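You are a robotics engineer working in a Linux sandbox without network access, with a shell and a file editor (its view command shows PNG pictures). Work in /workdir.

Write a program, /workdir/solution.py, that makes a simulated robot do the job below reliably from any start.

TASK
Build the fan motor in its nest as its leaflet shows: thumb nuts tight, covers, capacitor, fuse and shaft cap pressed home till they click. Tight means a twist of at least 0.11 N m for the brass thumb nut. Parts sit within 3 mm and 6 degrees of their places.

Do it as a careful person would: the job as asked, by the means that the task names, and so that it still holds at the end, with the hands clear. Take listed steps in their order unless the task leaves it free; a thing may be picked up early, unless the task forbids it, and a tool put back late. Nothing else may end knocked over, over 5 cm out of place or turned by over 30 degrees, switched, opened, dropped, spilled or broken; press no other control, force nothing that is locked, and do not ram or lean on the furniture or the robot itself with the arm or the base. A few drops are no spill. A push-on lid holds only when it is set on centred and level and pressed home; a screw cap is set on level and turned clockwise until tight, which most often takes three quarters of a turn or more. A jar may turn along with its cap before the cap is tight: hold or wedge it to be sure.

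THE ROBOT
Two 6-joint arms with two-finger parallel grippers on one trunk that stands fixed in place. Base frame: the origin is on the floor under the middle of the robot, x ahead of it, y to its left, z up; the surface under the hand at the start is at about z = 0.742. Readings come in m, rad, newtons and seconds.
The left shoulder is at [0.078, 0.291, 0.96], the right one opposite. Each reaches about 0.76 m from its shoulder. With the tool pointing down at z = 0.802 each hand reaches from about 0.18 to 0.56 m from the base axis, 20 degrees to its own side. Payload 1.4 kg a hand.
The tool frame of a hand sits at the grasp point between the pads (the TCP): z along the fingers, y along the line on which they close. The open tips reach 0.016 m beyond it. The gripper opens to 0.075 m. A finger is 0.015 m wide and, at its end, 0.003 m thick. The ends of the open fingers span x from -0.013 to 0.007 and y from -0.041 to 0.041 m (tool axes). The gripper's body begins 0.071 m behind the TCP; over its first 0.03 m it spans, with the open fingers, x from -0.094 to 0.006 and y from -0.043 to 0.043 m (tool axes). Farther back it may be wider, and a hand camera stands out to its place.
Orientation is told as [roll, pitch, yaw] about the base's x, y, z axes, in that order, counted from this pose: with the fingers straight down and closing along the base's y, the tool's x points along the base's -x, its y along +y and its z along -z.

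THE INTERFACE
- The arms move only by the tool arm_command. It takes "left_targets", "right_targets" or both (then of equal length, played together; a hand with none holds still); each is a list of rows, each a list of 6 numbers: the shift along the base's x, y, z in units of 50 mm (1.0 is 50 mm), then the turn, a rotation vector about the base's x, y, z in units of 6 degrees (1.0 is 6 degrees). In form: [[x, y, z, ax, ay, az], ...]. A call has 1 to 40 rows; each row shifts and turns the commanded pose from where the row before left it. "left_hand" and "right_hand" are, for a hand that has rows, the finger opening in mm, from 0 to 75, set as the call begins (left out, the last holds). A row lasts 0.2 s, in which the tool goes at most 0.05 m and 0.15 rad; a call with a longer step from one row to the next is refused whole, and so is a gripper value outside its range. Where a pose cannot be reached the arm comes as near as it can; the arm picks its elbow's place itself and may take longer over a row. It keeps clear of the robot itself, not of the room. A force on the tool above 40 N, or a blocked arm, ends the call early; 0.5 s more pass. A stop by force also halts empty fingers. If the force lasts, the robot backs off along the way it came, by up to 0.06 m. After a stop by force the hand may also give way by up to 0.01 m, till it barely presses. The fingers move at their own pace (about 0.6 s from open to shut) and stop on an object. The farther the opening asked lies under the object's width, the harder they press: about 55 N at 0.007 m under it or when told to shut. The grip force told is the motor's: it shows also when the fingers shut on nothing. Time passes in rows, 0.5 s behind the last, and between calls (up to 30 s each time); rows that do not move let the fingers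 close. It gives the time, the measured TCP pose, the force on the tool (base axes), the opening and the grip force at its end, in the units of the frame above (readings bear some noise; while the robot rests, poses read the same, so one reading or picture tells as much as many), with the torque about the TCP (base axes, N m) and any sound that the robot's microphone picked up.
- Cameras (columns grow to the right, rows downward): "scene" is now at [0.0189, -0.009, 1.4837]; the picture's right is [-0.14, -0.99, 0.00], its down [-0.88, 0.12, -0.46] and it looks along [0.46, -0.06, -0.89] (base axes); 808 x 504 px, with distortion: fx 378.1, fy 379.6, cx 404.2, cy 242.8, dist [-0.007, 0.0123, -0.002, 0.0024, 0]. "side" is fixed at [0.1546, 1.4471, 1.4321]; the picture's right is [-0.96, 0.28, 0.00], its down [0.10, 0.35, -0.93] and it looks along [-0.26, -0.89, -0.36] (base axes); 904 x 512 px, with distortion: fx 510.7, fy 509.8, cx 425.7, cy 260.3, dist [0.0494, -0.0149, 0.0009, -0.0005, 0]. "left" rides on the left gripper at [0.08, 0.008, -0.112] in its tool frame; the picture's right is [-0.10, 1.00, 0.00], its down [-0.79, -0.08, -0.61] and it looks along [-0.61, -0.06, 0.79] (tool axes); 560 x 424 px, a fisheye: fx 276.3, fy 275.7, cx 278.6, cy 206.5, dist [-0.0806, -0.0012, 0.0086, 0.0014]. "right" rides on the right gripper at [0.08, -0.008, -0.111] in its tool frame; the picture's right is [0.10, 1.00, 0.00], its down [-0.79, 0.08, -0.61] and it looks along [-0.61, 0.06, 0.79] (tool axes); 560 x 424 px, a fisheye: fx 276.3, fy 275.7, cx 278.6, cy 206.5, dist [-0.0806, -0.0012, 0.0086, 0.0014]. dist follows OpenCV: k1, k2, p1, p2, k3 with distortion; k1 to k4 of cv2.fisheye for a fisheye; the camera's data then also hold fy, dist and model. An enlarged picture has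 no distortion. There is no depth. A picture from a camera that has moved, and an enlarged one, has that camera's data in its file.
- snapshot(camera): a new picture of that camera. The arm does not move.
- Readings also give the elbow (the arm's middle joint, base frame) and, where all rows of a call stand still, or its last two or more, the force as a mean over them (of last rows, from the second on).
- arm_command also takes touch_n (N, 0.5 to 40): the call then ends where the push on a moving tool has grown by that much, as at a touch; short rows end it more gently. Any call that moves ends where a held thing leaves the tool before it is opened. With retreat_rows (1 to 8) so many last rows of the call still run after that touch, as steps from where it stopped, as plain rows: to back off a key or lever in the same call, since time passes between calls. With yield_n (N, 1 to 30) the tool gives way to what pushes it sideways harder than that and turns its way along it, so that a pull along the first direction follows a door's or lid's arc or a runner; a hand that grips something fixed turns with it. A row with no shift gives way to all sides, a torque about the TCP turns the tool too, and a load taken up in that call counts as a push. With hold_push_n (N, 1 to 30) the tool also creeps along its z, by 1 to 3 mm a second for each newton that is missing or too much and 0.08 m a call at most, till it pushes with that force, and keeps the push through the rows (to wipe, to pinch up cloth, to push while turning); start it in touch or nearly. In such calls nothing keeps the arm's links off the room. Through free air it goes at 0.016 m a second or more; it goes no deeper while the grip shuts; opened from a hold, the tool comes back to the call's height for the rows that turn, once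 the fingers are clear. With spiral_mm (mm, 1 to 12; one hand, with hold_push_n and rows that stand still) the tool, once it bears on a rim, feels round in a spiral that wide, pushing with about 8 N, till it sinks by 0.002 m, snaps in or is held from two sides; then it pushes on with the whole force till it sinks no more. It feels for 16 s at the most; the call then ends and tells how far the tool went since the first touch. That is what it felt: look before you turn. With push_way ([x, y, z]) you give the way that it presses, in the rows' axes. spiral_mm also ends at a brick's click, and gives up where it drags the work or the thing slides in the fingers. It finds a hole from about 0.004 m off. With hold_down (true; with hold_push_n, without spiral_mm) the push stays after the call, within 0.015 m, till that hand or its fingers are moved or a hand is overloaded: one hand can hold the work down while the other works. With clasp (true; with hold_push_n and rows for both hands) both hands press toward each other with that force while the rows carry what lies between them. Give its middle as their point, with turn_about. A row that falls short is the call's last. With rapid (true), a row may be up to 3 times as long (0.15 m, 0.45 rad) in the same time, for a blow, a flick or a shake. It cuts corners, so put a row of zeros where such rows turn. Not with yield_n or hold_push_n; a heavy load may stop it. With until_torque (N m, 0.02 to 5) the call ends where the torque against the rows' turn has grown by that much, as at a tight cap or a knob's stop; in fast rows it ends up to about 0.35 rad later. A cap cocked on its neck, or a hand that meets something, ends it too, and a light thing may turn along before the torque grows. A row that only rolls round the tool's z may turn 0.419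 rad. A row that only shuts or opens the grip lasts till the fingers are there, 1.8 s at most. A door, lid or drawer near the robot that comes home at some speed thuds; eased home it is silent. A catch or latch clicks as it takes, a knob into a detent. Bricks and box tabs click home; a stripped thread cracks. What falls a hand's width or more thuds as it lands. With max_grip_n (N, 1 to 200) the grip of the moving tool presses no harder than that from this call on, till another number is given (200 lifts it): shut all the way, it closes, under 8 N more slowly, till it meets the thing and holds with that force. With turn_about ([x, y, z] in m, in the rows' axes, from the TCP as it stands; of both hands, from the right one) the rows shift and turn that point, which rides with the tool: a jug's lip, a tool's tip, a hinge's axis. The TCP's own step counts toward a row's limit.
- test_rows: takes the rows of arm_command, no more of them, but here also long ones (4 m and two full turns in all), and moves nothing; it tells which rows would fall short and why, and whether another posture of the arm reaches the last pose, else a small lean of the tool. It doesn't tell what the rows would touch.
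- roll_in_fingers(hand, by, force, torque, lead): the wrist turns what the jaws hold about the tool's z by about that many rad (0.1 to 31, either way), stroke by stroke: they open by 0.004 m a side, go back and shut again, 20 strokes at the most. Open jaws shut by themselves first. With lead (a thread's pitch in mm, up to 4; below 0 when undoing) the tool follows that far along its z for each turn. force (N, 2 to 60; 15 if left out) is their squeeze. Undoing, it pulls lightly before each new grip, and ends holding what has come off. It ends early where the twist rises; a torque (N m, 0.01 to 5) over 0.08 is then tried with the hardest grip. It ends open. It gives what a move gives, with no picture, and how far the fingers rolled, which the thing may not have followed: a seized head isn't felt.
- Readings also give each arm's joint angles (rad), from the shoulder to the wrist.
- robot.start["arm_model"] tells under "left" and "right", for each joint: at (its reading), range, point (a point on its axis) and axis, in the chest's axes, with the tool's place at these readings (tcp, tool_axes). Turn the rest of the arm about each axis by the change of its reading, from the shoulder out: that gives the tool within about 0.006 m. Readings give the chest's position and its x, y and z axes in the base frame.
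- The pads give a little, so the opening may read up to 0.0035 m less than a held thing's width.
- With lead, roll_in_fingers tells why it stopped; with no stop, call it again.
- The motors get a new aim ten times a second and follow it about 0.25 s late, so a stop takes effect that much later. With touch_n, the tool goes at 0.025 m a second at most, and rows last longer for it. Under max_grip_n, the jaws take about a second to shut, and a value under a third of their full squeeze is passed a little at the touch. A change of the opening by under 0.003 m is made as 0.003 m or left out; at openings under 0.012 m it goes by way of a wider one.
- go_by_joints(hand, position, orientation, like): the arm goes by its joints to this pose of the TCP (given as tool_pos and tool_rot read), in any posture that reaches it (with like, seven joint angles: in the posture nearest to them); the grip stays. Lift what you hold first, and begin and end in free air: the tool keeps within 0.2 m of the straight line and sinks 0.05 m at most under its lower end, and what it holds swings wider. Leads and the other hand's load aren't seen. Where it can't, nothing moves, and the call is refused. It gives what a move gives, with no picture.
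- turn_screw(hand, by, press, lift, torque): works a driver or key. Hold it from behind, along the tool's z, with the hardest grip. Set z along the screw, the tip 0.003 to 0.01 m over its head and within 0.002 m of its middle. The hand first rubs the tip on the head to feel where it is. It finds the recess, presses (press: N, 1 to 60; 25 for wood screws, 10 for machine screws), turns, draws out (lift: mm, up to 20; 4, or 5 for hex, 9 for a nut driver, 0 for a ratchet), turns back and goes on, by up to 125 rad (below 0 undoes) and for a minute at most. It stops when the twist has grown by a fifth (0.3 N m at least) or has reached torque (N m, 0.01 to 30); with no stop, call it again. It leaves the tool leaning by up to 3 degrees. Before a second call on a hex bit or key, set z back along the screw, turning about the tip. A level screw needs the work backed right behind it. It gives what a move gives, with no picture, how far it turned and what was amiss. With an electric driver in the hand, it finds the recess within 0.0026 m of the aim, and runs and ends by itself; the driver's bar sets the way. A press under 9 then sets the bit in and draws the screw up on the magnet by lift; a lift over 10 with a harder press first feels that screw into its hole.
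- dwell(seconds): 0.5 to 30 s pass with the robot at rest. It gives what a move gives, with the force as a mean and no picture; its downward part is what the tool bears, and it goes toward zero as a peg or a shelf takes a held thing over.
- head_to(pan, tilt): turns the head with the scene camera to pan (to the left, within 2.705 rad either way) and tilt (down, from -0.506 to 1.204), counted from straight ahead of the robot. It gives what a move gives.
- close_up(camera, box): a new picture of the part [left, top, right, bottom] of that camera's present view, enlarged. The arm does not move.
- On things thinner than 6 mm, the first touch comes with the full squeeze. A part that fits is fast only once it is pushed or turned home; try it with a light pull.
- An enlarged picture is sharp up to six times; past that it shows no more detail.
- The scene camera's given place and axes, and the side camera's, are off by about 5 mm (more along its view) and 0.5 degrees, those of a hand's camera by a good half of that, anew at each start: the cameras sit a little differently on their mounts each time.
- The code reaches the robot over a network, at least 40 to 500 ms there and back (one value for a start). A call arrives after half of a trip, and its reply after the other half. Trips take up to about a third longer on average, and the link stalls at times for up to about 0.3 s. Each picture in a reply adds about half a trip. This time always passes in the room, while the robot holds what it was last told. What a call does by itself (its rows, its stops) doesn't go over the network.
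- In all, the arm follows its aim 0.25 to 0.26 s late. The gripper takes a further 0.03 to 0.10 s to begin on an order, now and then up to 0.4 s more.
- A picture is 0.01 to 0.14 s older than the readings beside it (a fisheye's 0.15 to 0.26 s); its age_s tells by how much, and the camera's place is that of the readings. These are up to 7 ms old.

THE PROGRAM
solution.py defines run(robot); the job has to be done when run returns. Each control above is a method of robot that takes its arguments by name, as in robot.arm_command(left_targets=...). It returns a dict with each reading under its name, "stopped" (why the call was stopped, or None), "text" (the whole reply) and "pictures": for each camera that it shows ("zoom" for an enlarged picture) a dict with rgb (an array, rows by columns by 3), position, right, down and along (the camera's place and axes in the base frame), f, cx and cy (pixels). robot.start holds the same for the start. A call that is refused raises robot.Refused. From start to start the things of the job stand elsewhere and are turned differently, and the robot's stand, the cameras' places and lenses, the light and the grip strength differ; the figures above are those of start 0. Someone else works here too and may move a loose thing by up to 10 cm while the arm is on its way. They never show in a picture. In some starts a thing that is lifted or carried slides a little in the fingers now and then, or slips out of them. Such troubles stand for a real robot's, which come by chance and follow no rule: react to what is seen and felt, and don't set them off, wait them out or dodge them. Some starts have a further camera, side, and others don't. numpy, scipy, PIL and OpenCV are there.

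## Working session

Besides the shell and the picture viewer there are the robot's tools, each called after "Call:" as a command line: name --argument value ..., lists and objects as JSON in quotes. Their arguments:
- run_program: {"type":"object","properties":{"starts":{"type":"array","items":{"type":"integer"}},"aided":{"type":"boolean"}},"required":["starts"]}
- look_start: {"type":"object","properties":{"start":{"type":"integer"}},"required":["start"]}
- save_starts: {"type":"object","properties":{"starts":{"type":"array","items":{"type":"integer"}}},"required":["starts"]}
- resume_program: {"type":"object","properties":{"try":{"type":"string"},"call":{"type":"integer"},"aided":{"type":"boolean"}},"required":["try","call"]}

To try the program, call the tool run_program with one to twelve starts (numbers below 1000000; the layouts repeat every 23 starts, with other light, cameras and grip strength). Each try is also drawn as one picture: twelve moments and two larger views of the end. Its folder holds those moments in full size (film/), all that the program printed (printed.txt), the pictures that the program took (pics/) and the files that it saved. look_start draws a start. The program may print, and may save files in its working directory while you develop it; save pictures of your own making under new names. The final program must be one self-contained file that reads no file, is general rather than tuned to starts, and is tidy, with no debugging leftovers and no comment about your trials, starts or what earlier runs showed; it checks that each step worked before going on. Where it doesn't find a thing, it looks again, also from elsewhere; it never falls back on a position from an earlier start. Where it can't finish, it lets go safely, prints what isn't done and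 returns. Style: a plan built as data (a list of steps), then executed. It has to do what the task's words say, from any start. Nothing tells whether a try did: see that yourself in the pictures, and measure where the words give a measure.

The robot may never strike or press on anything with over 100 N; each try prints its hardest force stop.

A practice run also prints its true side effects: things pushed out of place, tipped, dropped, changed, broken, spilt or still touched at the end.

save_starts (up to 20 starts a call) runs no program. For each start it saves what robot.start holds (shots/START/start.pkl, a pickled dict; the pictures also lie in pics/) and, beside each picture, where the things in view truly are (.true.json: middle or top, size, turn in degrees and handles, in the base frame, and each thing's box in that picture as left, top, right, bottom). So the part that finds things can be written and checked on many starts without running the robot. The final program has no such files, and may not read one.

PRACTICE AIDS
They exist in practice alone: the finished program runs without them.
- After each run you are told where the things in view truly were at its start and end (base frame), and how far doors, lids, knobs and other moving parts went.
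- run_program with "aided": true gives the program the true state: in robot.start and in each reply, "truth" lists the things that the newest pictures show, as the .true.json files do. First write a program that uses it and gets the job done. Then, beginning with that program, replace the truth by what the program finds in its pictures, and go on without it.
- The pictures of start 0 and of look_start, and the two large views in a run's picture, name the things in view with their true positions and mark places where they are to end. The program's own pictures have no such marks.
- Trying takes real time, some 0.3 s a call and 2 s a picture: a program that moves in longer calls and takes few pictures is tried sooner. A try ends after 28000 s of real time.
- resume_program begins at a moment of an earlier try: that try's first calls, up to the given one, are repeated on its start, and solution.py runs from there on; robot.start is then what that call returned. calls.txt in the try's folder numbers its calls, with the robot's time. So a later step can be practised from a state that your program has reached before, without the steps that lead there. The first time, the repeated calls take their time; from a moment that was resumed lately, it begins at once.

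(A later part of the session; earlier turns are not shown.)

```bash
cd /workdir; cat src/70_skills.py src/72_fitting.py
```

```text
# ---------------------------------------------------------------- taking and setting down

def lookout(bench, thing, plan):
    """From where, in a thing's frame, the hand sees it before a grasp: back along the fingers, and higher if it is hidden from there."""
    hand, T = plan.hand, bench.pose(thing)
    back = np.clip(0.03 - carry(inverse(plan.grasp), thing.kind.corners)[:, 2].min(), 0.035, 0.09)
    tools = [moved(T @ plan.grasp @ pose(-UP * back), UP * rise) for rise in np.arange(0, 0.09, 0.02)]
    points, others, obstacles = carry(T, thing.kind.skin), bench.bodies(bench.present([thing])), bench.obstacles([thing])
    merits = [in_sight((tool @ bench.belief[hand.mount])[:3, 3], points, others).mean() - 0.04 * k + hand.reaches(tool, 0.02)
              + 100 * clearance(gripper(plan.opening), tool, obstacles, 0.006) for k, tool in enumerate(tools)]
    return inverse(T) @ tools[np.argmax(merits)]


def approach(bench, thing, plan):
    """Brings the open hand over a thing, by sight; tells whether the thing rests as the plan took it to."""
    hand, over = plan.hand, lookout(bench, thing, plan)
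    if hand.burden:
        raise Trouble("the hand is not free")
    travel(bench, hand, bench.pose(thing) @ over, plan.opening)
    for _ in range(3):
        if not bench.recognise(hand, thing):
            return False
        if np.linalg.norm((bench.pose(thing) @ over - hand.true())[:3, 3]) < 3 * MM:
            break
        hand.settle(hand.line(bench.pose(thing) @ over, 0.01))
    return True


def take(bench, thing, plan):
    """Grips a thing over which the hand stands, and lifts it; tells whether it sits in the fingers as was planned."""
    hand, kind, tool = plan.hand, thing.kind, bench.pose(thing) @ plan.grasp
    for rises, within in (((0.028, 0.014), (1.3, 1.3, 4)), ((0,), (1.8, 1.8, 1.5))):
        hand.glide(*(moved(tool, UP * rise) for rise in rises))
        hand.home_in(PAD, carry(tool, PAD) + UP * rises[-1], within)
    if (hand.true() - tool)[2, 3] > 5 * MM:
        hand.rise(0.035)
        raise Trouble(f"the fingers do not get down to the {thing.name}")
    hand.grip(plan.width - kind.squash * MM)
    thing.hidden, thing.home = False, bench.pose(thing)[:3, 3] if thing.home is None else thing.home
    if not (min(kind.jaws) * MM if plan.rough else plan.width) - 7 * MM < hand.width < plan.width + 2 * MM:
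        let_go(bench, hand, min(plan.opening, hand.width + 8 * MM), 0.035)
        raise Trouble(f"the fingers did not close on the {thing.name}")
    held = inverse(hand.true()) @ bench.pose(thing)
    middle = carry(held, kind.middle)
    bench.put(thing, moved(held, [0, -middle[1], 0]), bench.IN_HAND, hand)
    hand.burden = kind.weight, middle
    if kind.squash < 10:
        across = np.r_[held[1, :3], 0]
        thing.strain = np.eye(4) + np.outer(across, across) * ((hand.width + MM) / plan.width - 1)
    hand.settle(hand.line(moved(hand.true(), UP * 0.035), 0.008))
    if plan.rough:
        return True
    bench.check_hold(hand, thing)
    return bench.read_marks(hand, thing) and angle_between(bench.belief[thing][:3, 2], held[:3, 2]) < 12 * DEG


def let_go(bench, hand, opening, rise, doubt=spread(0.7, 1)):
    """Opens the fingers and draws the hand straight up."""
    for thing in bench.things:
        if thing.holder is hand:
            bench.put(thing, bench.pose(thing), doubt)
    hand.burden = None
    hand.send([hand.q + hand.bias(hand.q)] * 2)
    hand.grip(opening)
    hand.rise(rise)


def set_aside(bench, thing, plan, unseen=False):
    """Sets a held thing down on the mat."""
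    hand, goal = plan.hand, plan.tool @ inverse(plan.grasp)
    travel(bench, hand, moved(plan.tool, UP * 0.02))
    if not unseen:
        bench.belief.loosen(thing, bench.IN_HAND)
        bench.check_hold(hand, thing)
    tool = goal @ inverse(bench.belief[thing])
    if not hand.reaches(tool, 0) or clearance(gripper(hand.width), tool, bench.obstacles(), 0.01) < 0:
        tool = plan.tool
    tool = moved(grounded(thing, tool, bench.belief[thing]), -UP * MM)
    hand.rub(tool, PAD, 1, 0, hand.line(tool, 3 * MM))
    if not unseen and (hand.true() - tool)[2, 3] > 8 * MM:
        bench.shunned.append(goal[:3, 3])
        hand.rise(0.03)
        raise Trouble(f"something is in the way where the {thing.name} was to be set down")
    let_go(bench, hand, plan.width + 14 * MM, 0.035)
    middles = (carry(T, thing.kind.middle) for T in (bench.pose(thing), goal))
    bench.put(thing, moved(goal, np.subtract(*middles) * [1, 1, 0]), bench.ON_TABLE)


def put_aside(bench, thing, avoid=(), roughest=np.inf):
    """Brings a thing to a roomy place on the mat; tells whether there was a way to."""
    plan = plan_aside(bench, thing, avoid) or plan_rough(bench, thing, avoid, roughest)
    if plan and approach(bench, thing, plan):
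        set_aside(bench, thing, plan if take(bench, thing, plan) else plan_held(bench, thing), plan.rough)
        if plan.rough:
            thing.lost = True
            clear_hands(bench)
            bench.survey()
    return plan is not None


def make_room(bench, thing, goals=()):
    """Shifts what keeps the hand from a thing or its goals, or the thing itself, or at last the stand; tells whether it could."""
    def shifted(movable, places, **how):
        others, wanted = hindrances(bench, thing, functools.partial(places, bench, thing, **how), movable)
        return any(put_aside(bench, other, wanted) for other in others)

    parts, everything = bench.loose([thing]), [one for one in bench.present([thing]) if not one.built]
    if goals and not easiest(sum(ends_of(bench, thing, bench.obstacles([thing, *parts]), goals), [])):
        return False
    return (shifted(parts, starts_of) or shifted(parts, ends_of, goals=goals) or put_aside(bench, thing, roughest=6)
            or shifted(everything, starts_of) or shifted(everything, starts_of, rough=True) or put_aside(bench, thing))


def seek(bench, name):
    """The loose thing of a name that is nearest to the nest; the hands' cameras look where the head's cannot."""
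    places = [place for kind, place in bench.doubts if kind is KINDS[name]]
    cells = bench.unseen[np.linalg.norm(bench.unseen - bench.pose(bench.nest)[:3, 3], axis=1) < 0.42]
    while not (thing := bench.nearest_loose(name)):
        if not places and not len(cells):
            raise Trouble(f"no {name} is in sight")
        place = places.pop() if places else cells[cKDTree(cells).query_ball_point(cells, 0.1, return_length=True).argmax()]
        cells = cells[np.linalg.norm(cells - place, axis=1) > 0.12]
        hand = min(bench.hands, key=lambda one: np.linalg.norm(one.base - place))
        with tolerated():
            travel(bench, hand, vantage(bench, hand, place, 0.28, 0, -0.6))
            for found in bench.search(Survey(hand.picture(place[None], 0.14)), [(gripper(hand.width)[:3], hand.true())]):
                found.hidden = True
    return thing


def fetch(bench, name, goals):
    """Gets a thing of a name into a hand, so that it can be brought to one of its goals; gives it and the plan for that."""
    thing = seek(bench, name)
    for _ in range(9):
        plan = plan_carry(bench, thing, goals)
        if plan is None:
            if not make_room(bench, thing, goals):
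                raise Trouble(f"no grasp brings the {name} to its place")
            thing = seek(bench, name)
        elif approach(bench, thing, plan):
            if not take(bench, thing, plan) or plan.final:
                plan = plan_held(bench, thing, goals)
            if plan.final:
                return thing, plan
            set_aside(bench, thing, plan)
    raise Trouble(f"the {name} was taken up too often")


def clear_hands(bench):
    """Puts down what the hands hold and takes them out of the way."""
    for thing in bench.present():
        hand = thing.holder
        for unseen in (False, False, True):
            if thing.holder and hand.width > min(thing.kind.jaws) * MM / 2:
                with tolerated():
                    set_aside(bench, thing, plan_held(bench, thing), unseen)
        if thing.holder and hand.width <= min(thing.kind.jaws) * MM / 2:
            thing.holder, thing.lost, hand.burden = None, True, None
    for hand in bench.hands:
        park(bench, hand)


# ---------------------------------------------------------------- fitting a part

class Fitting:
    """A held part on its way down into its seat."""

    OFFSETS = np.array([(0, 0), (0, 0), (1.3, 0), (-1.3, 0), (0, 1), (0, -1), (2.4, 0), (-2.4, 0), (1.2, 1.2), (-1.2, -1.2),
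                        (1.2, -1.2), (-1.2, 1.2)]) * MM

    def __init__(self, bench, thing, step, plan):
        self.bench, self.thing, self.step, self.plan, self.hand = bench, thing, step, plan, plan.hand
        self.goal = plan.tool @ inverse(plan.grasp)
        self.seat = pose(carry(bench.pose(bench.nest), np.array(step.seat) * MM), turn_onto(self.goal[:3, 2], UP) @ self.goal[:3, :3])
        self.drops = self.goal[2, 3] > self.seat[2, 3] + 2 * MM
        self.leans = angle_between(self.goal[:3, 2], UP) > 2.5 * DEG
        self.shallow = step.lead < 4
        self.guide = bench.last_built(step.guide)
        self.widest = min(0.45 * thing.kind.bulk.half.min(), 7 * MM)

    @property
    def point(self):
        return self.bench.belief[self.thing][:3, 3]

    def foot(self):
        return self.bench.pose(self.thing)[:3, 3]

    def height(self):
        return self.foot()[2] - TABLE_Z

    def proud(self):
        """How far the part is over its seat."""
        return self.foot()[2] - self.seat[2, 3]

    def target(self, height, guided=False):
        """The place of the part's foot at a height over the table; if guided, on the axis of the part that it meets."""
        place = np.r_[self.goal[:2, 3], TABLE_Z + height]
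        if guided and self.guide is not self.bench.nest:
            place[:2] = carry(self.bench.pose(self.guide), UP * self.guide.kind.height)[:2]
        return place

    def tool(self, place):
        return pose(place, self.goal[:3, :3]) @ inverse(self.bench.belief[self.thing])

    def look(self, place):
        bench = self.bench
        bench.orient(self.hand)
        bench.belief.loosen(self.thing, bench.IN_HAND / 9)
        bench.check_hold(self.hand, self.thing, [place - UP * 0.015])
        bench.study(self.hand, bench.view, self.guide)

    def line_up(self, height):
        for _ in range(4):
            self.look(self.target(height, True))
            over = self.target(height + 8 * MM, True)
            if clearance(gripper(self.hand.width), self.tool(self.goal[:3, 3]), self.bench.obstacles(), 0) < -4 * MM:
                raise Trouble(f"the {self.thing.name} has moved in the fingers")
            tilt = np.linalg.norm(vector_of(self.bench.pose(self.thing) @ inverse(self.goal)))
            if np.linalg.norm((self.foot() - over) * [1, 1, 0.5]) < 3.5 * MM and tilt < 2 * DEG:
                break
            self.hand.settle(self.hand.line(self.tool(over), 0.01))

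    def inside(self, gate, guided):
        """Whether the part is seen to be in a gate. Of a shallow one, its height alone does not tell."""
        miss = self.foot() - self.target(gate - self.step.lead * MM, guided)
        if not self.shallow:
            return np.linalg.norm(miss[:2]) < 4 * MM and self.height() < gate - 2.2 * MM
        miss[2], ray = max(miss[2] - (self.goal - self.seat)[2, 3], 0), unit(self.foot() - self.hand.camera()[:3, 3])
        return np.linalg.norm(miss - ray * (miss @ ray) / 2) < 1.4 * MM

    def enter(self, gate, guided):
        """Pokes the part into a gate; if it meets the rim, rubs it about there until it sinks in or is caught in the middle."""
        hand, extra, trail, on_rim = self.hand, np.zeros(3), [], False
        sight = spin(2, heading(self.foot() - hand.camera()[:3, 3]))[:, :2]
        for k, offset in enumerate(self.OFFSETS):
            place = self.target(gate, guided) + sight @ offset
            if not on_rim:
                if k or abs(self.height() - gate - 7 * MM) > 4 * MM:
                    hand.glide(self.tool(place + UP * 7 * MM))
                hand.home_in(self.point, place + UP * 7 * MM, (1, 1, 4))
                hand.glide(self.tool(place - UP * min(self.step.lead, 4) * MM))
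                if not self.shallow and self.inside(gate, guided):
                    return
            if self.step.gently:
                hand.rub(self.tool(place - UP * 4 * MM), self.point, 0, 0)
            else:
                hand.rub(self.tool(place + extra - UP * MM), self.point, 1.2 + 0.1 * k, min((1 + k) * MM, self.widest))
            self.look(place)
            aside = np.linalg.norm((self.foot() - self.target(gate, guided))[:2])
            trail.append(self.foot())
            caught = k > 2 and aside < 1.5 * MM and np.ptp(trail[-3:], axis=0).max() < 0.5 * MM and self.height() < gate + MM
            if caught or self.inside(gate, guided):
                return
            on_rim = not self.step.gently and (aside < 4 * MM or self.height() > gate + MM)
            if on_rim:
                extra = np.clip(extra + (place - self.foot()) * [0.5, 0.5, 0], -4 * MM, 4 * MM)
            else:
                hand.rise(gate + 7 * MM - self.height())
        self.thing.sure = -1.0 if self.thing.sure < 3 else 2.0
        raise Trouble(f"the {self.thing.name} does not go in")

    def lower(self, height, force):
        """Lets the part down to a height, where it bears on what it meets."""
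        tool = self.tool(self.target(height))
        self.hand.rub(tool, self.point, force, force * 2 * MM, self.hand.line(tool, 3 * MM))

    def run(self):
        gates, end = np.array(self.step.gates) * MM, self.goal[2, 3] - TABLE_Z
        top = max(self.step.top * MM, end)
        travel(self.bench, self.hand, self.tool(self.target(top + 12 * MM, True)))
        try:
            self.line_up(top)
            for k, gate in enumerate(gates[gates > end + 2 * MM]):
                self.enter(gate, k == 0)
            if not self.shallow:
                self.lower(end, 0 if self.drops else 2)
        except Trouble:
            self.hand.rise(max(0, top + 12 * MM - self.height()))
            raise

    def accept(self):
        """Takes the part to be as low as its seat, which the camera cannot tell so well."""
        self.bench.belief.values[self.thing] = moved(self.bench.pose(self.thing), -UP * self.proud())

    def inspect(self):
        """Looks at the part once it is let go; tells how far over its seat it is, and how much it leans."""
        bench, hand, thing = self.bench, self.hand, self.thing
        hand.settle([hand.q])
        bench.orient(hand)
        bench.put(thing, self.seat, spread((0.8, 0.8, 2), (2, 2, 1)))
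        if not bench.look(hand, thing, doubt=spread(3, 6)):
            thing.lost = True
            raise Trouble(f"the {thing.name} is not in its seat")
        return self.proud(), angle_between(bench.pose(thing)[:3, 2], UP)

    def thumb(self, most):
        """Presses on the part, which was let go, with the fingertips."""
        bench, hand, turn = self.bench, self.hand, self.plan.tool[:3, :3]
        opening, height = np.array(self.thing.kind.thumb) * MM
        tip = FINGERTIPS[np.argmin(FINGERTIPS @ turn[2])]
        touch = pose(carry(bench.pose(self.thing), UP * height) - turn @ tip, turn)
        if np.linalg.norm((touch - hand.true())[:3, 3]) > 0.05:
            travel(bench, hand, moved(touch, UP * 0.06), self.plan.opening)
        hand.settle(hand.line(moved(touch, UP * 8 * MM), 0.008))
        hand.grip(opening)
        bench.orient(hand)
        hand.sounds = ""
        hand.rub(touch, tip, 1.5, 0, hand.line(touch, 3 * MM))
        self.press(moved(touch, -UP * self.proud()), tip, most)
        hand.grip(self.plan.opening)
        hand.glide(moved(touch, UP * 0.02))

    def press(self, tool, point, most):
        """Pushes a point of the tool down ever harder, until there is a click; then eases off."""
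        hand, force, aim = self.hand, 0, tool
        while force < most and not hand.clicked():
            aim = moved(tool, UP * max(0, (carry(hand.true(), point) - carry(tool, point))[2]))
            force = 0 if hand.push(aim, point, np.linspace(force, force + 4, 4)[1:]) else force + 4
            if not force:
                break
        hand.push(aim, point, np.linspace(force, 0, 4))
        self.thing.clicked |= hand.clicked()
```

```bash
cd /workdir; cat src/75_screw.py src/90_plan.py; cat dev/harness.py; cat dev/p3.py
```

```text
# ---------------------------------------------------------------- screwing a nut down

TIGHT = 0.125       # N m
THREAD_PITCH = 0.8 * MM
NUT_OPENING = 26 * MM
STROKE_STEP = 7.5 * DEG
BRIEF_SHAKE = np.array([1.5, 1.5, -1.3, -1.3, 1, 1, -0.6, -0.6, 0])


def widest_stroke(bench, nut, seat):
    """The hand that can turn a nut farthest in one go, its pose at the stroke's start, and the stroke's angle."""
    grasps, yaws = grasps_of(nut.kind), np.arange(np.pi, -np.pi, -STROKE_STEP / 2)
    obstacles = bench.obstacles([nut])
    obstacles = obstacles[(obstacles[:, 2] > seat[2] + 2 * MM) & (np.linalg.norm((obstacles[:, :3] - seat)[:, :2], axis=1) > 4 * MM)]
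    best = -np.inf, None, None, 0
    for hand, lean in itertools.product(bench.hands, range(17)):
        tools = np.array([pose(seat, spin(2, heading(seat - hand.base) + yaw)) @ grasps.tools[33 + lean] for yaw in yaws])
        reached = hand.reaches(np.array([tools, pose(UP * 0.03) @ tools]), 0.08).all(0)
        gaps = np.array([ok and clearance(gripper(NUT_OPENING), tool, obstacles, 0.005) for ok, tool in zip(reached, tools)])
        for least, risk in ((4 * MM, 0), (1.5 * MM, 0.4)):
            for run in np.split(np.arange(len(gaps)), np.nonzero(np.diff(gaps > least))[0] + 1):
                run = run[max(0, len(run) - 49) // 2:][:49]
                merit = np.log(len(run)) - 0.02 * lean - 0.25 * (hand is not nut.fitting.hand) - risk
                if gaps[run[0]] > least and len(run) > 4 and merit > best[0]:
                    best = merit, hand, tools[run[0]], (len(run) - 1) * STROKE_STEP / 2
    if best[1] is None:
        raise Trouble("no hand can turn the nut")
    return best[1:]


def turn_nut(hand, start, seat, sweep, angle):
    """Strokes a nut clockwise by an angle, or till the fingers slip on it; gives the twist that it then bears."""
    def arc(end, step):
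        return hand.joints(np.array([motion(np.r_[0, 0, 0, -UP * turn], seat) @ start for turn in np.linspace(0, end, round(end / step) + 1)]))

    def stroke(opening, legs):
        """Turns leg by leg, opens and goes back; gives the twist after each leg, or nothing if the hold was bad."""
        twists = []
        for _ in range(3):
            if np.linalg.norm((hand.true() - start)[:3, 3]) > 4 * MM:
                hand.settle(whole[:1])
        for leg in legs:
            if hand.move(leg, opening) or abs(hand.width - max(opening, 17 * MM)) > 2 * MM:
                break
            twists.append(hand.wrench[5])
        back = whole[np.abs(whole - hand.q).sum(1).argmin()::-1]
        hand.settle([*[hand.aim - hand.bias(hand.aim)] * len(legs[:3]), *back], NUT_OPENING, BRIEF_SHAKE)
        return twists

    whole, steps, firm = arc(sweep, STROKE_STEP), arc(min(sweep, 32 * DEG), 4 * DEG)[:, None], 0
    for _ in range(int(angle / sweep) + 1):
        twists = stroke(0, [whole])
        if not twists:
            return 0
        firm = firm + 1 if twists[0] > 0.09 else 0
        if firm == 2:
            break
    idle, loaded = stroke(NUT_OPENING, steps[::2])[1:], stroke(0, steps)[3:]
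    return np.mean(loaded) - np.mean(idle) if idle and loaded else 0


def screw_down(bench, nut, seat):
    """Turns a nut until it is tight, and sees between whiles how far it has gone down."""
    hand, start, sweep = widest_stroke(bench, nut, seat)
    over, twist = moved(start, UP * 0.024), 0
    travel(bench, hand, over, NUT_OPENING)
    for _ in range(8):
        bench.orient(hand)
        bench.belief.loosen(nut, spread((0.1, 0.1, 3), 0.3))
        if not bench.look(hand, nut, doubt=spread((0.5, 0.5, 3), 2)):
            raise Trouble("the nut is not on its post")
        height = bench.pose(nut)[2, 3] - seat[2]
        if twist > TIGHT and height < 1.5 * MM:
            return
        hand.settle(hand.line(start, 6 * MM))
        twist = turn_nut(hand, start, seat, sweep, 2 * np.pi * (max(height, 0) / THREAD_PITCH + 2))
        lifted = moved(hand.true(), UP * (over - hand.true())[2, 3])
        hand.settle([*hand.line(lifted, 6 * MM), *hand.line(over, 0.01, lifted)])
    raise Trouble("the nut does not come tight")


# ---------------------------------------------------------------- the plan

@dataclass
class Look:
    """Map the table from the head, with the hands out of sight."""

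    def __str__(self):
        return "find the nest and the parts"

    def do(self, bench):
        for hand in bench.hands:
            hand.move([hand.rest])
        bench.survey()


@dataclass
class Calibrate:
    """Learn an arm's errors from a few views of the nest."""
    side: str

    def __str__(self):
        return f"find the {self.side} hand's true place"

    def do(self, bench):
        calibrate(bench, next(hand for hand in bench.hands if hand.side == self.side))


@dataclass
class Place:
    """Fetch a part and set it into its seat."""
    part: str
    seat: tuple             # where its foot ends, in the nest's frame (mm)
    gates: tuple            # heights of its foot at which it has to find a way in (mm)
    guide: str = "nest"     # what it meets at the first gate
    over: float = 0.0       # the height of what it must be lifted over, if that is above the first gate (mm)
    drops: tuple = (0,)     # how far over its seat it may be let go, where the fingers cannot follow (mm)
    tilts: tuple = (0,)     # how far it may lean about the nest's y when let go, to keep the fingers off the posts (deg)
    lead: float = 4.0       # how far it slips into a gate without being pushed (mm)
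    tight: bool = False     # whether it has to be pushed in
    gently: bool = False    # whether its guide is loose, and must not be rubbed on

    def __str__(self):
        return f"set the {self.part} in"

    @property
    def top(self):
        return max(self.over, self.gates[0])

    def goals(self, bench):
        seat, half = bench.pose(bench.nest) @ pose(np.array(self.seat) * MM), KINDS[self.part].bulk.half[0]
        return [(seat @ pose(UP * (drop * MM + half * abs(tilt) * DEG), spin(1, tilt * DEG)),
                 (self.top - self.seat[2] - drop + 14) * MM, drop / 3 + abs(tilt) / 2) for drop in self.drops for tilt in self.tilts]

    def do(self, bench):
        thing, plan = fetch(bench, self.part, self.goals(bench))
        plan.hand.sounds = ""
        fitting = thing.fitting = Fitting(bench, thing, self, plan)
        fitting.run()
        if self.tight and not (fitting.drops or fitting.leans):
            fitting.press(fitting.tool(fitting.seat[:3, 3]), fitting.point, 24)
        let_go(bench, plan.hand, plan.opening, 0.025)
        height, lean = fitting.inspect()
        if not thing.clicked and (height > (12 if self.tight else 2.5) * MM or lean > 5 * DEG):
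            raise Trouble(f"the {self.part} does not sit right")
        if not self.tight:
            fitting.accept()
        thing.built = True
        bench.built.append(thing)


@dataclass
class Gather:
    """Bring the parts nearer that the motor would shut off once it is built up."""

    def __str__(self):
        return "gather the parts behind the nest"

    @staticmethod
    def shut_off(bench, thing):
        places = [step for step in PLAN if isinstance(step, Place)]
        turn = max(k for k, step in enumerate(places) if step.part == thing.name)
        motor = np.vstack([carry(bench.pose(bench.nest), KINDS[step.part].skin + np.array(step.seat) * MM) for step in places[:turn + 1]])
        obstacles = np.r_[bench.obstacles(bench.loose()), np.c_[motor, np.full(len(motor), 6 * MM)]]
        return not easiest(sum(starts_of(bench, thing, obstacles), []))

    def do(self, bench):
        for _ in range(8):
            if not any(self.shut_off(bench, thing) and make_room(bench, thing) for thing in bench.loose()):
                break


@dataclass
class PutBack:
    """Return the wooden stand, unturned, if it had to make way."""

    def __str__(self):
        return "put the stand back"

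    def do(self, bench):
        home = bench.stand.home
        if home is not None and np.linalg.norm((T := bench.pose(seek(bench, "stand")))[:3, 3] - home) > 15 * MM:
            set_aside(bench, *fetch(bench, "stand", [(pose(home, T[:3, :3]), 0.035, 0)]))


@dataclass
class Press:
    """Press a part home, if it is not yet: till it clicks or, if it has no catch, till it is seen to be down."""
    part: str
    clicks: bool = True

    def __str__(self):
        return f"press the {self.part} home"

    def do(self, bench):
        thing = bench.last_built(self.part)
        for most in (28, 32, 36):
            if thing.clicked or not self.clicks and thing.fitting.proud() < 1.5 * MM:
                break
            thing.fitting.thumb(most)
            thing.fitting.inspect()
        if thing.fitting.proud() > 2.5 * MM and not thing.clicked:
            raise Trouble(f"the {self.part} does not go home")
        if self.clicks and not thing.clicked:
            print(f"The {self.part} is seen to be down, but no click was heard.")
        thing.fitting.accept()


@dataclass
class Screw:
    """Screw the nut that was set on last down tight."""
    seat: tuple

    def __str__(self):
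        return "screw the thumb nut tight"

    def do(self, bench):
        screw_down(bench, bench.last_built("nut"), carry(bench.pose(bench.nest), np.array(self.seat) * MM))


TRIES = 7
SHAFT_TOP = 149.3
PLAN = [
    Look(), Calibrate("left"), Calibrate("right"),
    Place("fuse", (-66, 0, 13), (17,), tilts=(0, -4, -8), lead=2.6, tight=True), Press("fuse"),
    Place("capacitor", (66, 0, 13), (17,), tilts=(0, 4, 8), lead=2.4, tight=True), Press("capacitor"),
    Place("bush", (0, 0, 13), (23.1,), lead=1.2, tight=True), Press("bush", clicks=False),
    Place("felt ring", (0, 0, 13), (33,), drops=(10, 14)),
    Place("black cover", (0, 0, 13), (29,), "felt ring", drops=(0, 3, 6, 10), tight=True), Press("black cover"),
    Place("spacer", (0, 0, 35.5), (38,), "black cover", lead=2.5),
    Gather(),
    Place("stator", (0, 0, 38), (88,)),
    Place("rotor", (0, 0, 14.3), (47.5,), "spacer", over=80, gently=True),
    Place("spacer", (0, 0, 70), (SHAFT_TOP,), "rotor", drops=(0, 4, 8)),
    Place("shield", (0, 0, 68), (133.5, 100), "rotor"),
    *(step for x, y in POSTS for step in (Place("nut", (x, y, 92.3), (100,)), Screw((x, y, 86.8)))),
    Place("bush", (0, 0, 86.8), (SHAFT_TOP,), "rotor", tight=True), Press("bush", clicks=False),
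    Place("felt ring", (0, 0, 86.8), (106.8,), "rotor", over=SHAFT_TOP, drops=(10, 14)),
    Place("blue cover", (0, 0, 86.8), (128.8, 102.8), "rotor", over=SHAFT_TOP, drops=(0, 3, 6, 10), tight=True),
    Press("blue cover"),
    Place("shaft cap", (0, 0, 130.5), (SHAFT_TOP,), "rotor", tight=True), Press("shaft cap"),
    PutBack(),
]


def perform(bench, step):
    """Does a step, with a fresh look at the table after each mishap; tells whether it worked."""
    for _ in range(TRIES):
        with tolerated():
            step.do(bench)
            return True
        with tolerated():
            clear_hands(bench)
            bench.survey()
    return False


def run(robot):
    bench = Bench(robot, [step.part for step in PLAN if isinstance(step, Place)])
    for k, step in enumerate(PLAN):
        if not perform(bench, step):
            print("Not done:", "; ".join(map(str, PLAN[k:])))
            break
    with tolerated():
        clear_hands(bench)
"""dev harness: logging, overlays, state pickles"""
import sys,os,pickle,io,types,traceback,time
sys.path.insert(0,'/workdir/dev')
import numpy as np,cv2
np.set_printoptions(precision=1,suppress=True,linewidth=200)
C=types.ModuleType('core');sys.modules['core']=C
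_src=open('/workdir/dev/core.py').read();open('core_used.py','w').write(_src);exec(compile(_src,os.path.abspath('core_used.py'),'exec'),C.__dict__)
from core import *
G=types.SimpleNamespace(n=0,t=0,B=None,R=None,truth=None,on=True,hook=None)
LOG=open('log.txt','w',buffering=1)
def log(*a): print(G.n,'%.0fs'%G.t,*a,file=LOG)
class Proxy:
    def __init__(s,r): s._r=r;s.start=r.start;s.Refused=r.Refused
    def __getattr__(s,k):
        f=getattr(s._r,k)
        def g(**kw):
            G.n+=1;r=f(**kw);G.t=r.get('time_s',G.t);G.last=r
            if r.get('truth'):G.truth=r['truth']
            if r.get('stopped'):log('STOPPED',r['stopped'])
            for line in r.get('text','').split('\n'):
                if line and not line.startswith(('left','right','chest','head pan','time_s','stopped','stops so far')) and k!='close_up':log('TEXT',line[:260])
            return r
        return g
class P(pickle.Pickler):
    def persistent_id(s,o):
        if isinstance(o,Proxy):return 'robot'
        if isinstance(o,C.Kind):return next(k for k,v in {**KINDS,'nest':NEST}.items() if v is o)
        if isinstance(o,C.View):return 'none'
class U(pickle.Unpickler):
    def persistent_load(s,k): return G.R if k=='robot' else None if k=='none' else {**KINDS,'nest':NEST}[k]
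def save(tag,*st):
    with open(f'state_{tag}_{G.n}.pkl','wb') as f:P(f).dump((G.n,G.B,st))
def load(path):
    G.n,G.B,st=U(open(path,'rb')).load()
    for t in G.B.things:
        if t.strain is None:t.strain=np.eye(4)
    for h in G.B.hands:h.__dict__.setdefault('sounds','')
    G.B.__dict__.setdefault('frame',(808,504));G.B.__dict__.setdefault('shunned',[])
    if not hasattr(G.B,'built'):
        G.B.built=[t for t in G.B.things if t.built]
        for t in G.B.things:t.clicked=False;t.fitting=None
    return st
def rel(T):
    N=G.B.pose(G.B.nest);L=inverse(N)@T;p=L[:3,3]/MM;p[2]=(T[2,3]-TABLE_Z)/MM
    return 'at %s tilt %s yaw %.1f'%(p,np.degrees(L[:2,2]),np.degrees(np.arctan2(L[1,0],L[0,0])))
def held(h): return next((t for t in G.B.things if t.holder is h),None) if G.B else None
def wrapm(cls,name,after=None,before=None):
    f=getattr(cls,name)
    def g(*a,**k):
        x=before(*a,**k) if before else None
        r=f(*a,**k)
        if after:after(r,x,*a,**k)
        return r
    setattr(cls,name,g)
def a_send(r,x,h,aims,*a,**k):
    if G.B is None or G.B.nest.lost:return
    t=held(h);who=[f.name for f in traceback.extract_stack()[:-2] if f.name not in('g','move','send')][-2:]
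    log(' ',h.side[0],'.'.join(who),len(aims),rel(G.B.pose(t)) if t else 'tcp %s'%(h.true()[:3,3]/MM),'F',h.wrench[:3],'w%.1f g%.0f'%(h.width/MM,h.squeeze),'Tz%.2f'%h.wrench[5] if 'stroke' in who else '')
wrapm(C.Hand,'send',a_send)
NL=open('nudge.txt','w',buffering=1)
def a_nudge(r,x,h,point,shift): print(*np.round(np.r_[x[0]*1e3,(x[1]-x[0])*1e3,(h.aim-x[0])*1e3,(h.q-x[0])*1e3,h.bias(h.q)*1e3,shift*1e3,(carry(h.true(),point)-carry(h.true(x[0]),point))*1e3,h.wrench[2]],2),file=NL)
wrapm(C.Hand,'nudge',a_nudge,lambda h,*a:(h.q,h.aim))
def a_fit(r,x,*a,**k): G.fit=r
wrapm(C.View,'fit',a_fit)
def a_study(r,x,B,h,V,t,*a,**k):
    f=G.fit;tw=twist_of(f.motion,f.about)
    log('   see',t.name,'ok' if r else 'NO','sup %.2f n%d'%(f.support,f.count),'d',tw[:3]/MM,tw[3:]/DEG,rel(B.pose(t)) if t is not B.nest else '')
    if not hasattr(V,'im'):V.im=(255*(V.rgb/255.)**.75).astype(np.uint8);pickle.dump((dict(rgb=None,f=V.f,cx=V.centre[0],cy=V.centre[1]),V.camera,h.true(),h.width,t.name,x),open(f'v_{G.n}.pkl','wb'));cv2.imwrite(f'raw_{G.n}.png',V.rgb[...,::-1])
    cam=V.camera;V.camera=h.camera()
    Pt,_=V.edges(B.bodies(B.group(t)),B.in_the_way(h,V,t),8)
    for u in V.project(Pt):cv2.circle(V.im,tuple(int(round(x*16)) for x in u),18,((255,0,255) if t.holder else (0,255,255)) if r else (255,0,0),-1,cv2.LINE_AA,4)
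    V.camera=cam;cv2.imwrite(f'look_{G.n}.jpg',V.im[::-1,::-1,::-1])
wrapm(C.Bench,'study',a_study,lambda B,h,V,t,*a,**k:B.pose(t))
def a_plan(p,x,B,t,*a,**k):
    pit=lambda T:np.arctan2(-T[2,0],-T[2,2])/DEG
    log('PLAN',t.name,p and '%s pitch %.0f>%.0f final %s cost %.1f open %.0f goal %s'%(p.hand.side,pit(B.pose(t)@p.grasp),pit(p.tool),p.final,p.cost,p.opening/MM,rel(p.goal)))
wrapm(C,'plan_carry',a_plan);wrapm(C,'plan_held',a_plan);wrapm(C,'plan_aside',a_plan);wrapm(C,'plan_rough',a_plan)
wrapm(C.Bench,'read_marks',lambda r,x,B,h,t:t.kind.marks and log('   marks %.1f>%.1f'%(x,t.sure),'FLIP'*(not r)),lambda B,h,t:t.sure)
C.print=lambda *a:log('PRINT',*a)
wrapm(C.Bench,'recognise',lambda r,x,B,h,t:r or log('OTHERWISE',t.name,rel(B.pose(t))))
def a_over(S,x,B):
    G.S=S;cv2.imwrite(f'over_{G.n}.png',S.view.rgb[...,::-1])
wrapm(C.Bench,'overview',a_over)
def a_survey(r,x,B,*a,**k):
    G.B=B;log('SURVEY lost',[t.name for t in B.things if t.lost])
    V=G.S.view;im=V.rgb.copy()
    for u in V.project(V.edges(B.bodies(B.present()),(),4)[0]):cv2.circle(im,tuple(int(round(x*16)) for x in u),10,(255,0,255),-1,cv2.LINE_AA,4)
    cv2.imwrite(f'survey_{G.n}.jpg',im[...,::-1])
wrapm(C.Bench,'survey',a_survey)
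wrapm(C.Bench,'aim_camera',lambda r,x,B,h:log('mount',r,'%.2f'%G.fit.support,twist_of(G.fit.motion,G.fit.about)*1e3))
def a_cal(r,x,B,h): log('offsets',h.side,h.error()*1e3,'trim',h.trim*1e3)
wrapm(C,'calibrate',a_cal)
wrapm(C,'turn_nut',lambda r,x,h,st,se,sw,an:log('TWIST %.3f sweep %.0f lean %.0f asked %.1f turns'%(r,sw/DEG,angle_between(st[:3,2],-UP)/DEG,an/6.28)))
wrapm(C,'fetch',lambda r,x,*a,**k:save('f%02d'%G.k,*r))
def go(robot,steps,state=None,extra=None,fix=None,tries=2):
    C.TRIES=tries
    G.R=Proxy(robot);k=-1;skip=None
    try:
        if state:
            import glob
            st=load(sorted(glob.glob(f'/workdir/runs/{state[0]}*/state_*_{state[1]}.pkl'))[-1])
            if st:
                f=C.fetch
                def once(*a,**kw): C.fetch=f;return st
                C.fetch=once
            if fix:fix(G.B)
        else: G.B=C.Bench(G.R,[s.part for s in PLAN if isinstance(s,Place)])
        for k in steps:
            G.k=k
            if k==skip:continue
            if C.fetch.__name__!='once':save('s%02d'%k)
            log('==== STEP',k,PLAN[k])
            if not C.perform(G.B,PLAN[k]):
                print('GAVE UP at',k,PLAN[k],'call',G.n)
                if k not in(3,4,5,6,13,19,27,30):return
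                skip=k+1 if k in(3,5) else None
        save('s%02d'%(k+1))
        if extra:extra(G.B)
        print('done',G.n,'calls')
    except Exception as e:
        log(traceback.format_exc());print('FAIL at call',G.n,repr(e)[:200])
# offline planner test: ideal placement of each step; prints only what is notable
from p1 import *
import core
from core import *
def cached(n,fix=True):
    f=f'/tmp/sv{n}.pkl';B=Bench(Fake(n),NAMES)
    if not os.path.exists(f):
        B.survey();pickle.dump(([None if t.lost else B.pose(t) for t in B.things],B.leaflet,B.clutter,B.free,B.unseen),open(f,'wb'))
    P,B.leaflet,B.clutter,B.free,B.unseen=pickle.load(open(f,'rb'))
    if fix:
        pr=[(carry(T,t.kind.middle)[:2],min((np.array(x['centre'][:2]) for x in truth(n) if NM.get(x['name'],x['name'])==t.name),key=lambda c:np.linalg.norm(c-T[:2,3]),default=None)) for t,T in zip(B.things,P) if T is not None and t.name not in('rotor','capacitor')]
        pr=np.array([np.r_[a,b] for a,b in pr if b is not None]);A=np.linalg.lstsq(np.c_[pr[:,:2],np.ones(len(pr))],pr[:,2:],rcond=None)[0];f=lambda X:np.c_[X[...,:2].reshape(-1,2),np.ones(X[...,0].size)]@A
        for T in [*P,B.leaflet]:
            if T is not None:T[:2,3]=f(T[:3,3])[0]
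        for X in(B.clutter,B.free,B.unseen):X[:,:2]=f(X)
    for t,T in zip(B.things,P):
        if T is not None:B.put(t,T,B.ON_TABLE)
    for t in B.things:
        if t.lost:
            for x in truth(n):
                if NM.get(x['name'],x['name'])==t.name and all(np.linalg.norm(B.pose(o)[:2,3]-x['centre'][:2])>.018 for o in B.present() if o.name==t.name):
                    B.put(t,t.kind.resting(np.array(x['centre']),0,False),B.ON_TABLE);break
    return B
pit=lambda T:np.arctan2(-T[2,0],-T[2,2])/DEG
def aside(B,t,avoid=(),roughest=np.inf):
    p=plan_aside(B,t,avoid) or plan_rough(B,t,avoid,roughest)
    if p is None:return False
    T=B.pose(t)@p.grasp
    OUT.append('[%s %s%.0f%s c%.1f >%.2f]'%(t.name,p.hand.side[0],pit(T),'~%.0f'%(np.arcsin(T[2,1])/DEG)*p.rough,p.cost,B.reach(p.tool[:3,3])));t.home=B.pose(t)[:3,3] if t.home is None else t.home;B.put(t,p.tool@inverse(p.grasp),B.ON_TABLE);return True
core.put_aside=aside
OUT=[]
if __name__=='__main__':
  for n in map(int,sys.argv[1:]):
    B=cached(n);out=OUT;out.clear();T0=time.time()
    for st in PLAN:
        if isinstance(st,Gather):
            st.do(B);out+=['STUCK:'+t.name for t in B.loose() if st.shut_off(B,t)]
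        if isinstance(st,PutBack) and B.stand.home is not None:
            p=plan_carry(B,B.stand,[(pose(B.stand.home,B.pose(B.stand)[:3,:3]),.035,0)]);out.append('back:%s'%(p and (p.final,round(p.cost,1)),))
        if isinstance(st,Screw):
            try:
                h,s,sw=widest_stroke(B,t,carry(B.pose(B.nest),np.array(st.seat)*MM))
                if sw<50*DEG:out.append('%s%.0f/%.0f'%(h.side[0],sw/DEG,pit(s)))
            except Trouble:out.append('NOSTROKE')
            B.put(t,B.pose(B.nest)@pose(np.array(st.seat)*MM),spread(1,1))
        if not isinstance(st,Place):continue
        seat=B.pose(B.nest)@pose(np.array(st.seat)*MM);t=B.nearest_loose(st.part);s=st.part[:5]+':';note=False
        for k in range(6):
            p=plan_carry(B,t,st.goals(B))
            if p is None:
                if make_room(B,t,st.goals(B)):continue
                s+='NONE@%s'%np.round(B.pose(t)[:2,3],2);note=True;break
            s+='%s%.0f>%.0f'%(p.hand.side[0],pit(B.pose(t)@p.grasp),pit(p.tool))+'!'*int(abs(p.grasp[2,1])>.1 and abs(p.grasp[2,1])<.99)+'R'*int(abs((B.pose(t)@p.grasp)[2,1])>.2)
            if p.final:
                d=(p.goal-seat)[2,3]/MM;s+=' d%.0f'%d*int(d>.1);note|=k>2*t.kind.lies or '!' in s or 'R' in s or (st.part=='rotor' and k>0);t.fitting=p;break
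            B.put(t,p.tool@inverse(p.grasp),B.ON_TABLE);s+=','
        else:note=True;s+='LOOP'
        if note:out.append(s)
        B.put(t,seat,spread(1,1));t.built=True
        if t.fitting is None:t.fitting=B.hands[0];t.fitting.hand=t.fitting
    print(n,' '.join(out),'%.0fs'%(time.time()-T0),flush=True)
```

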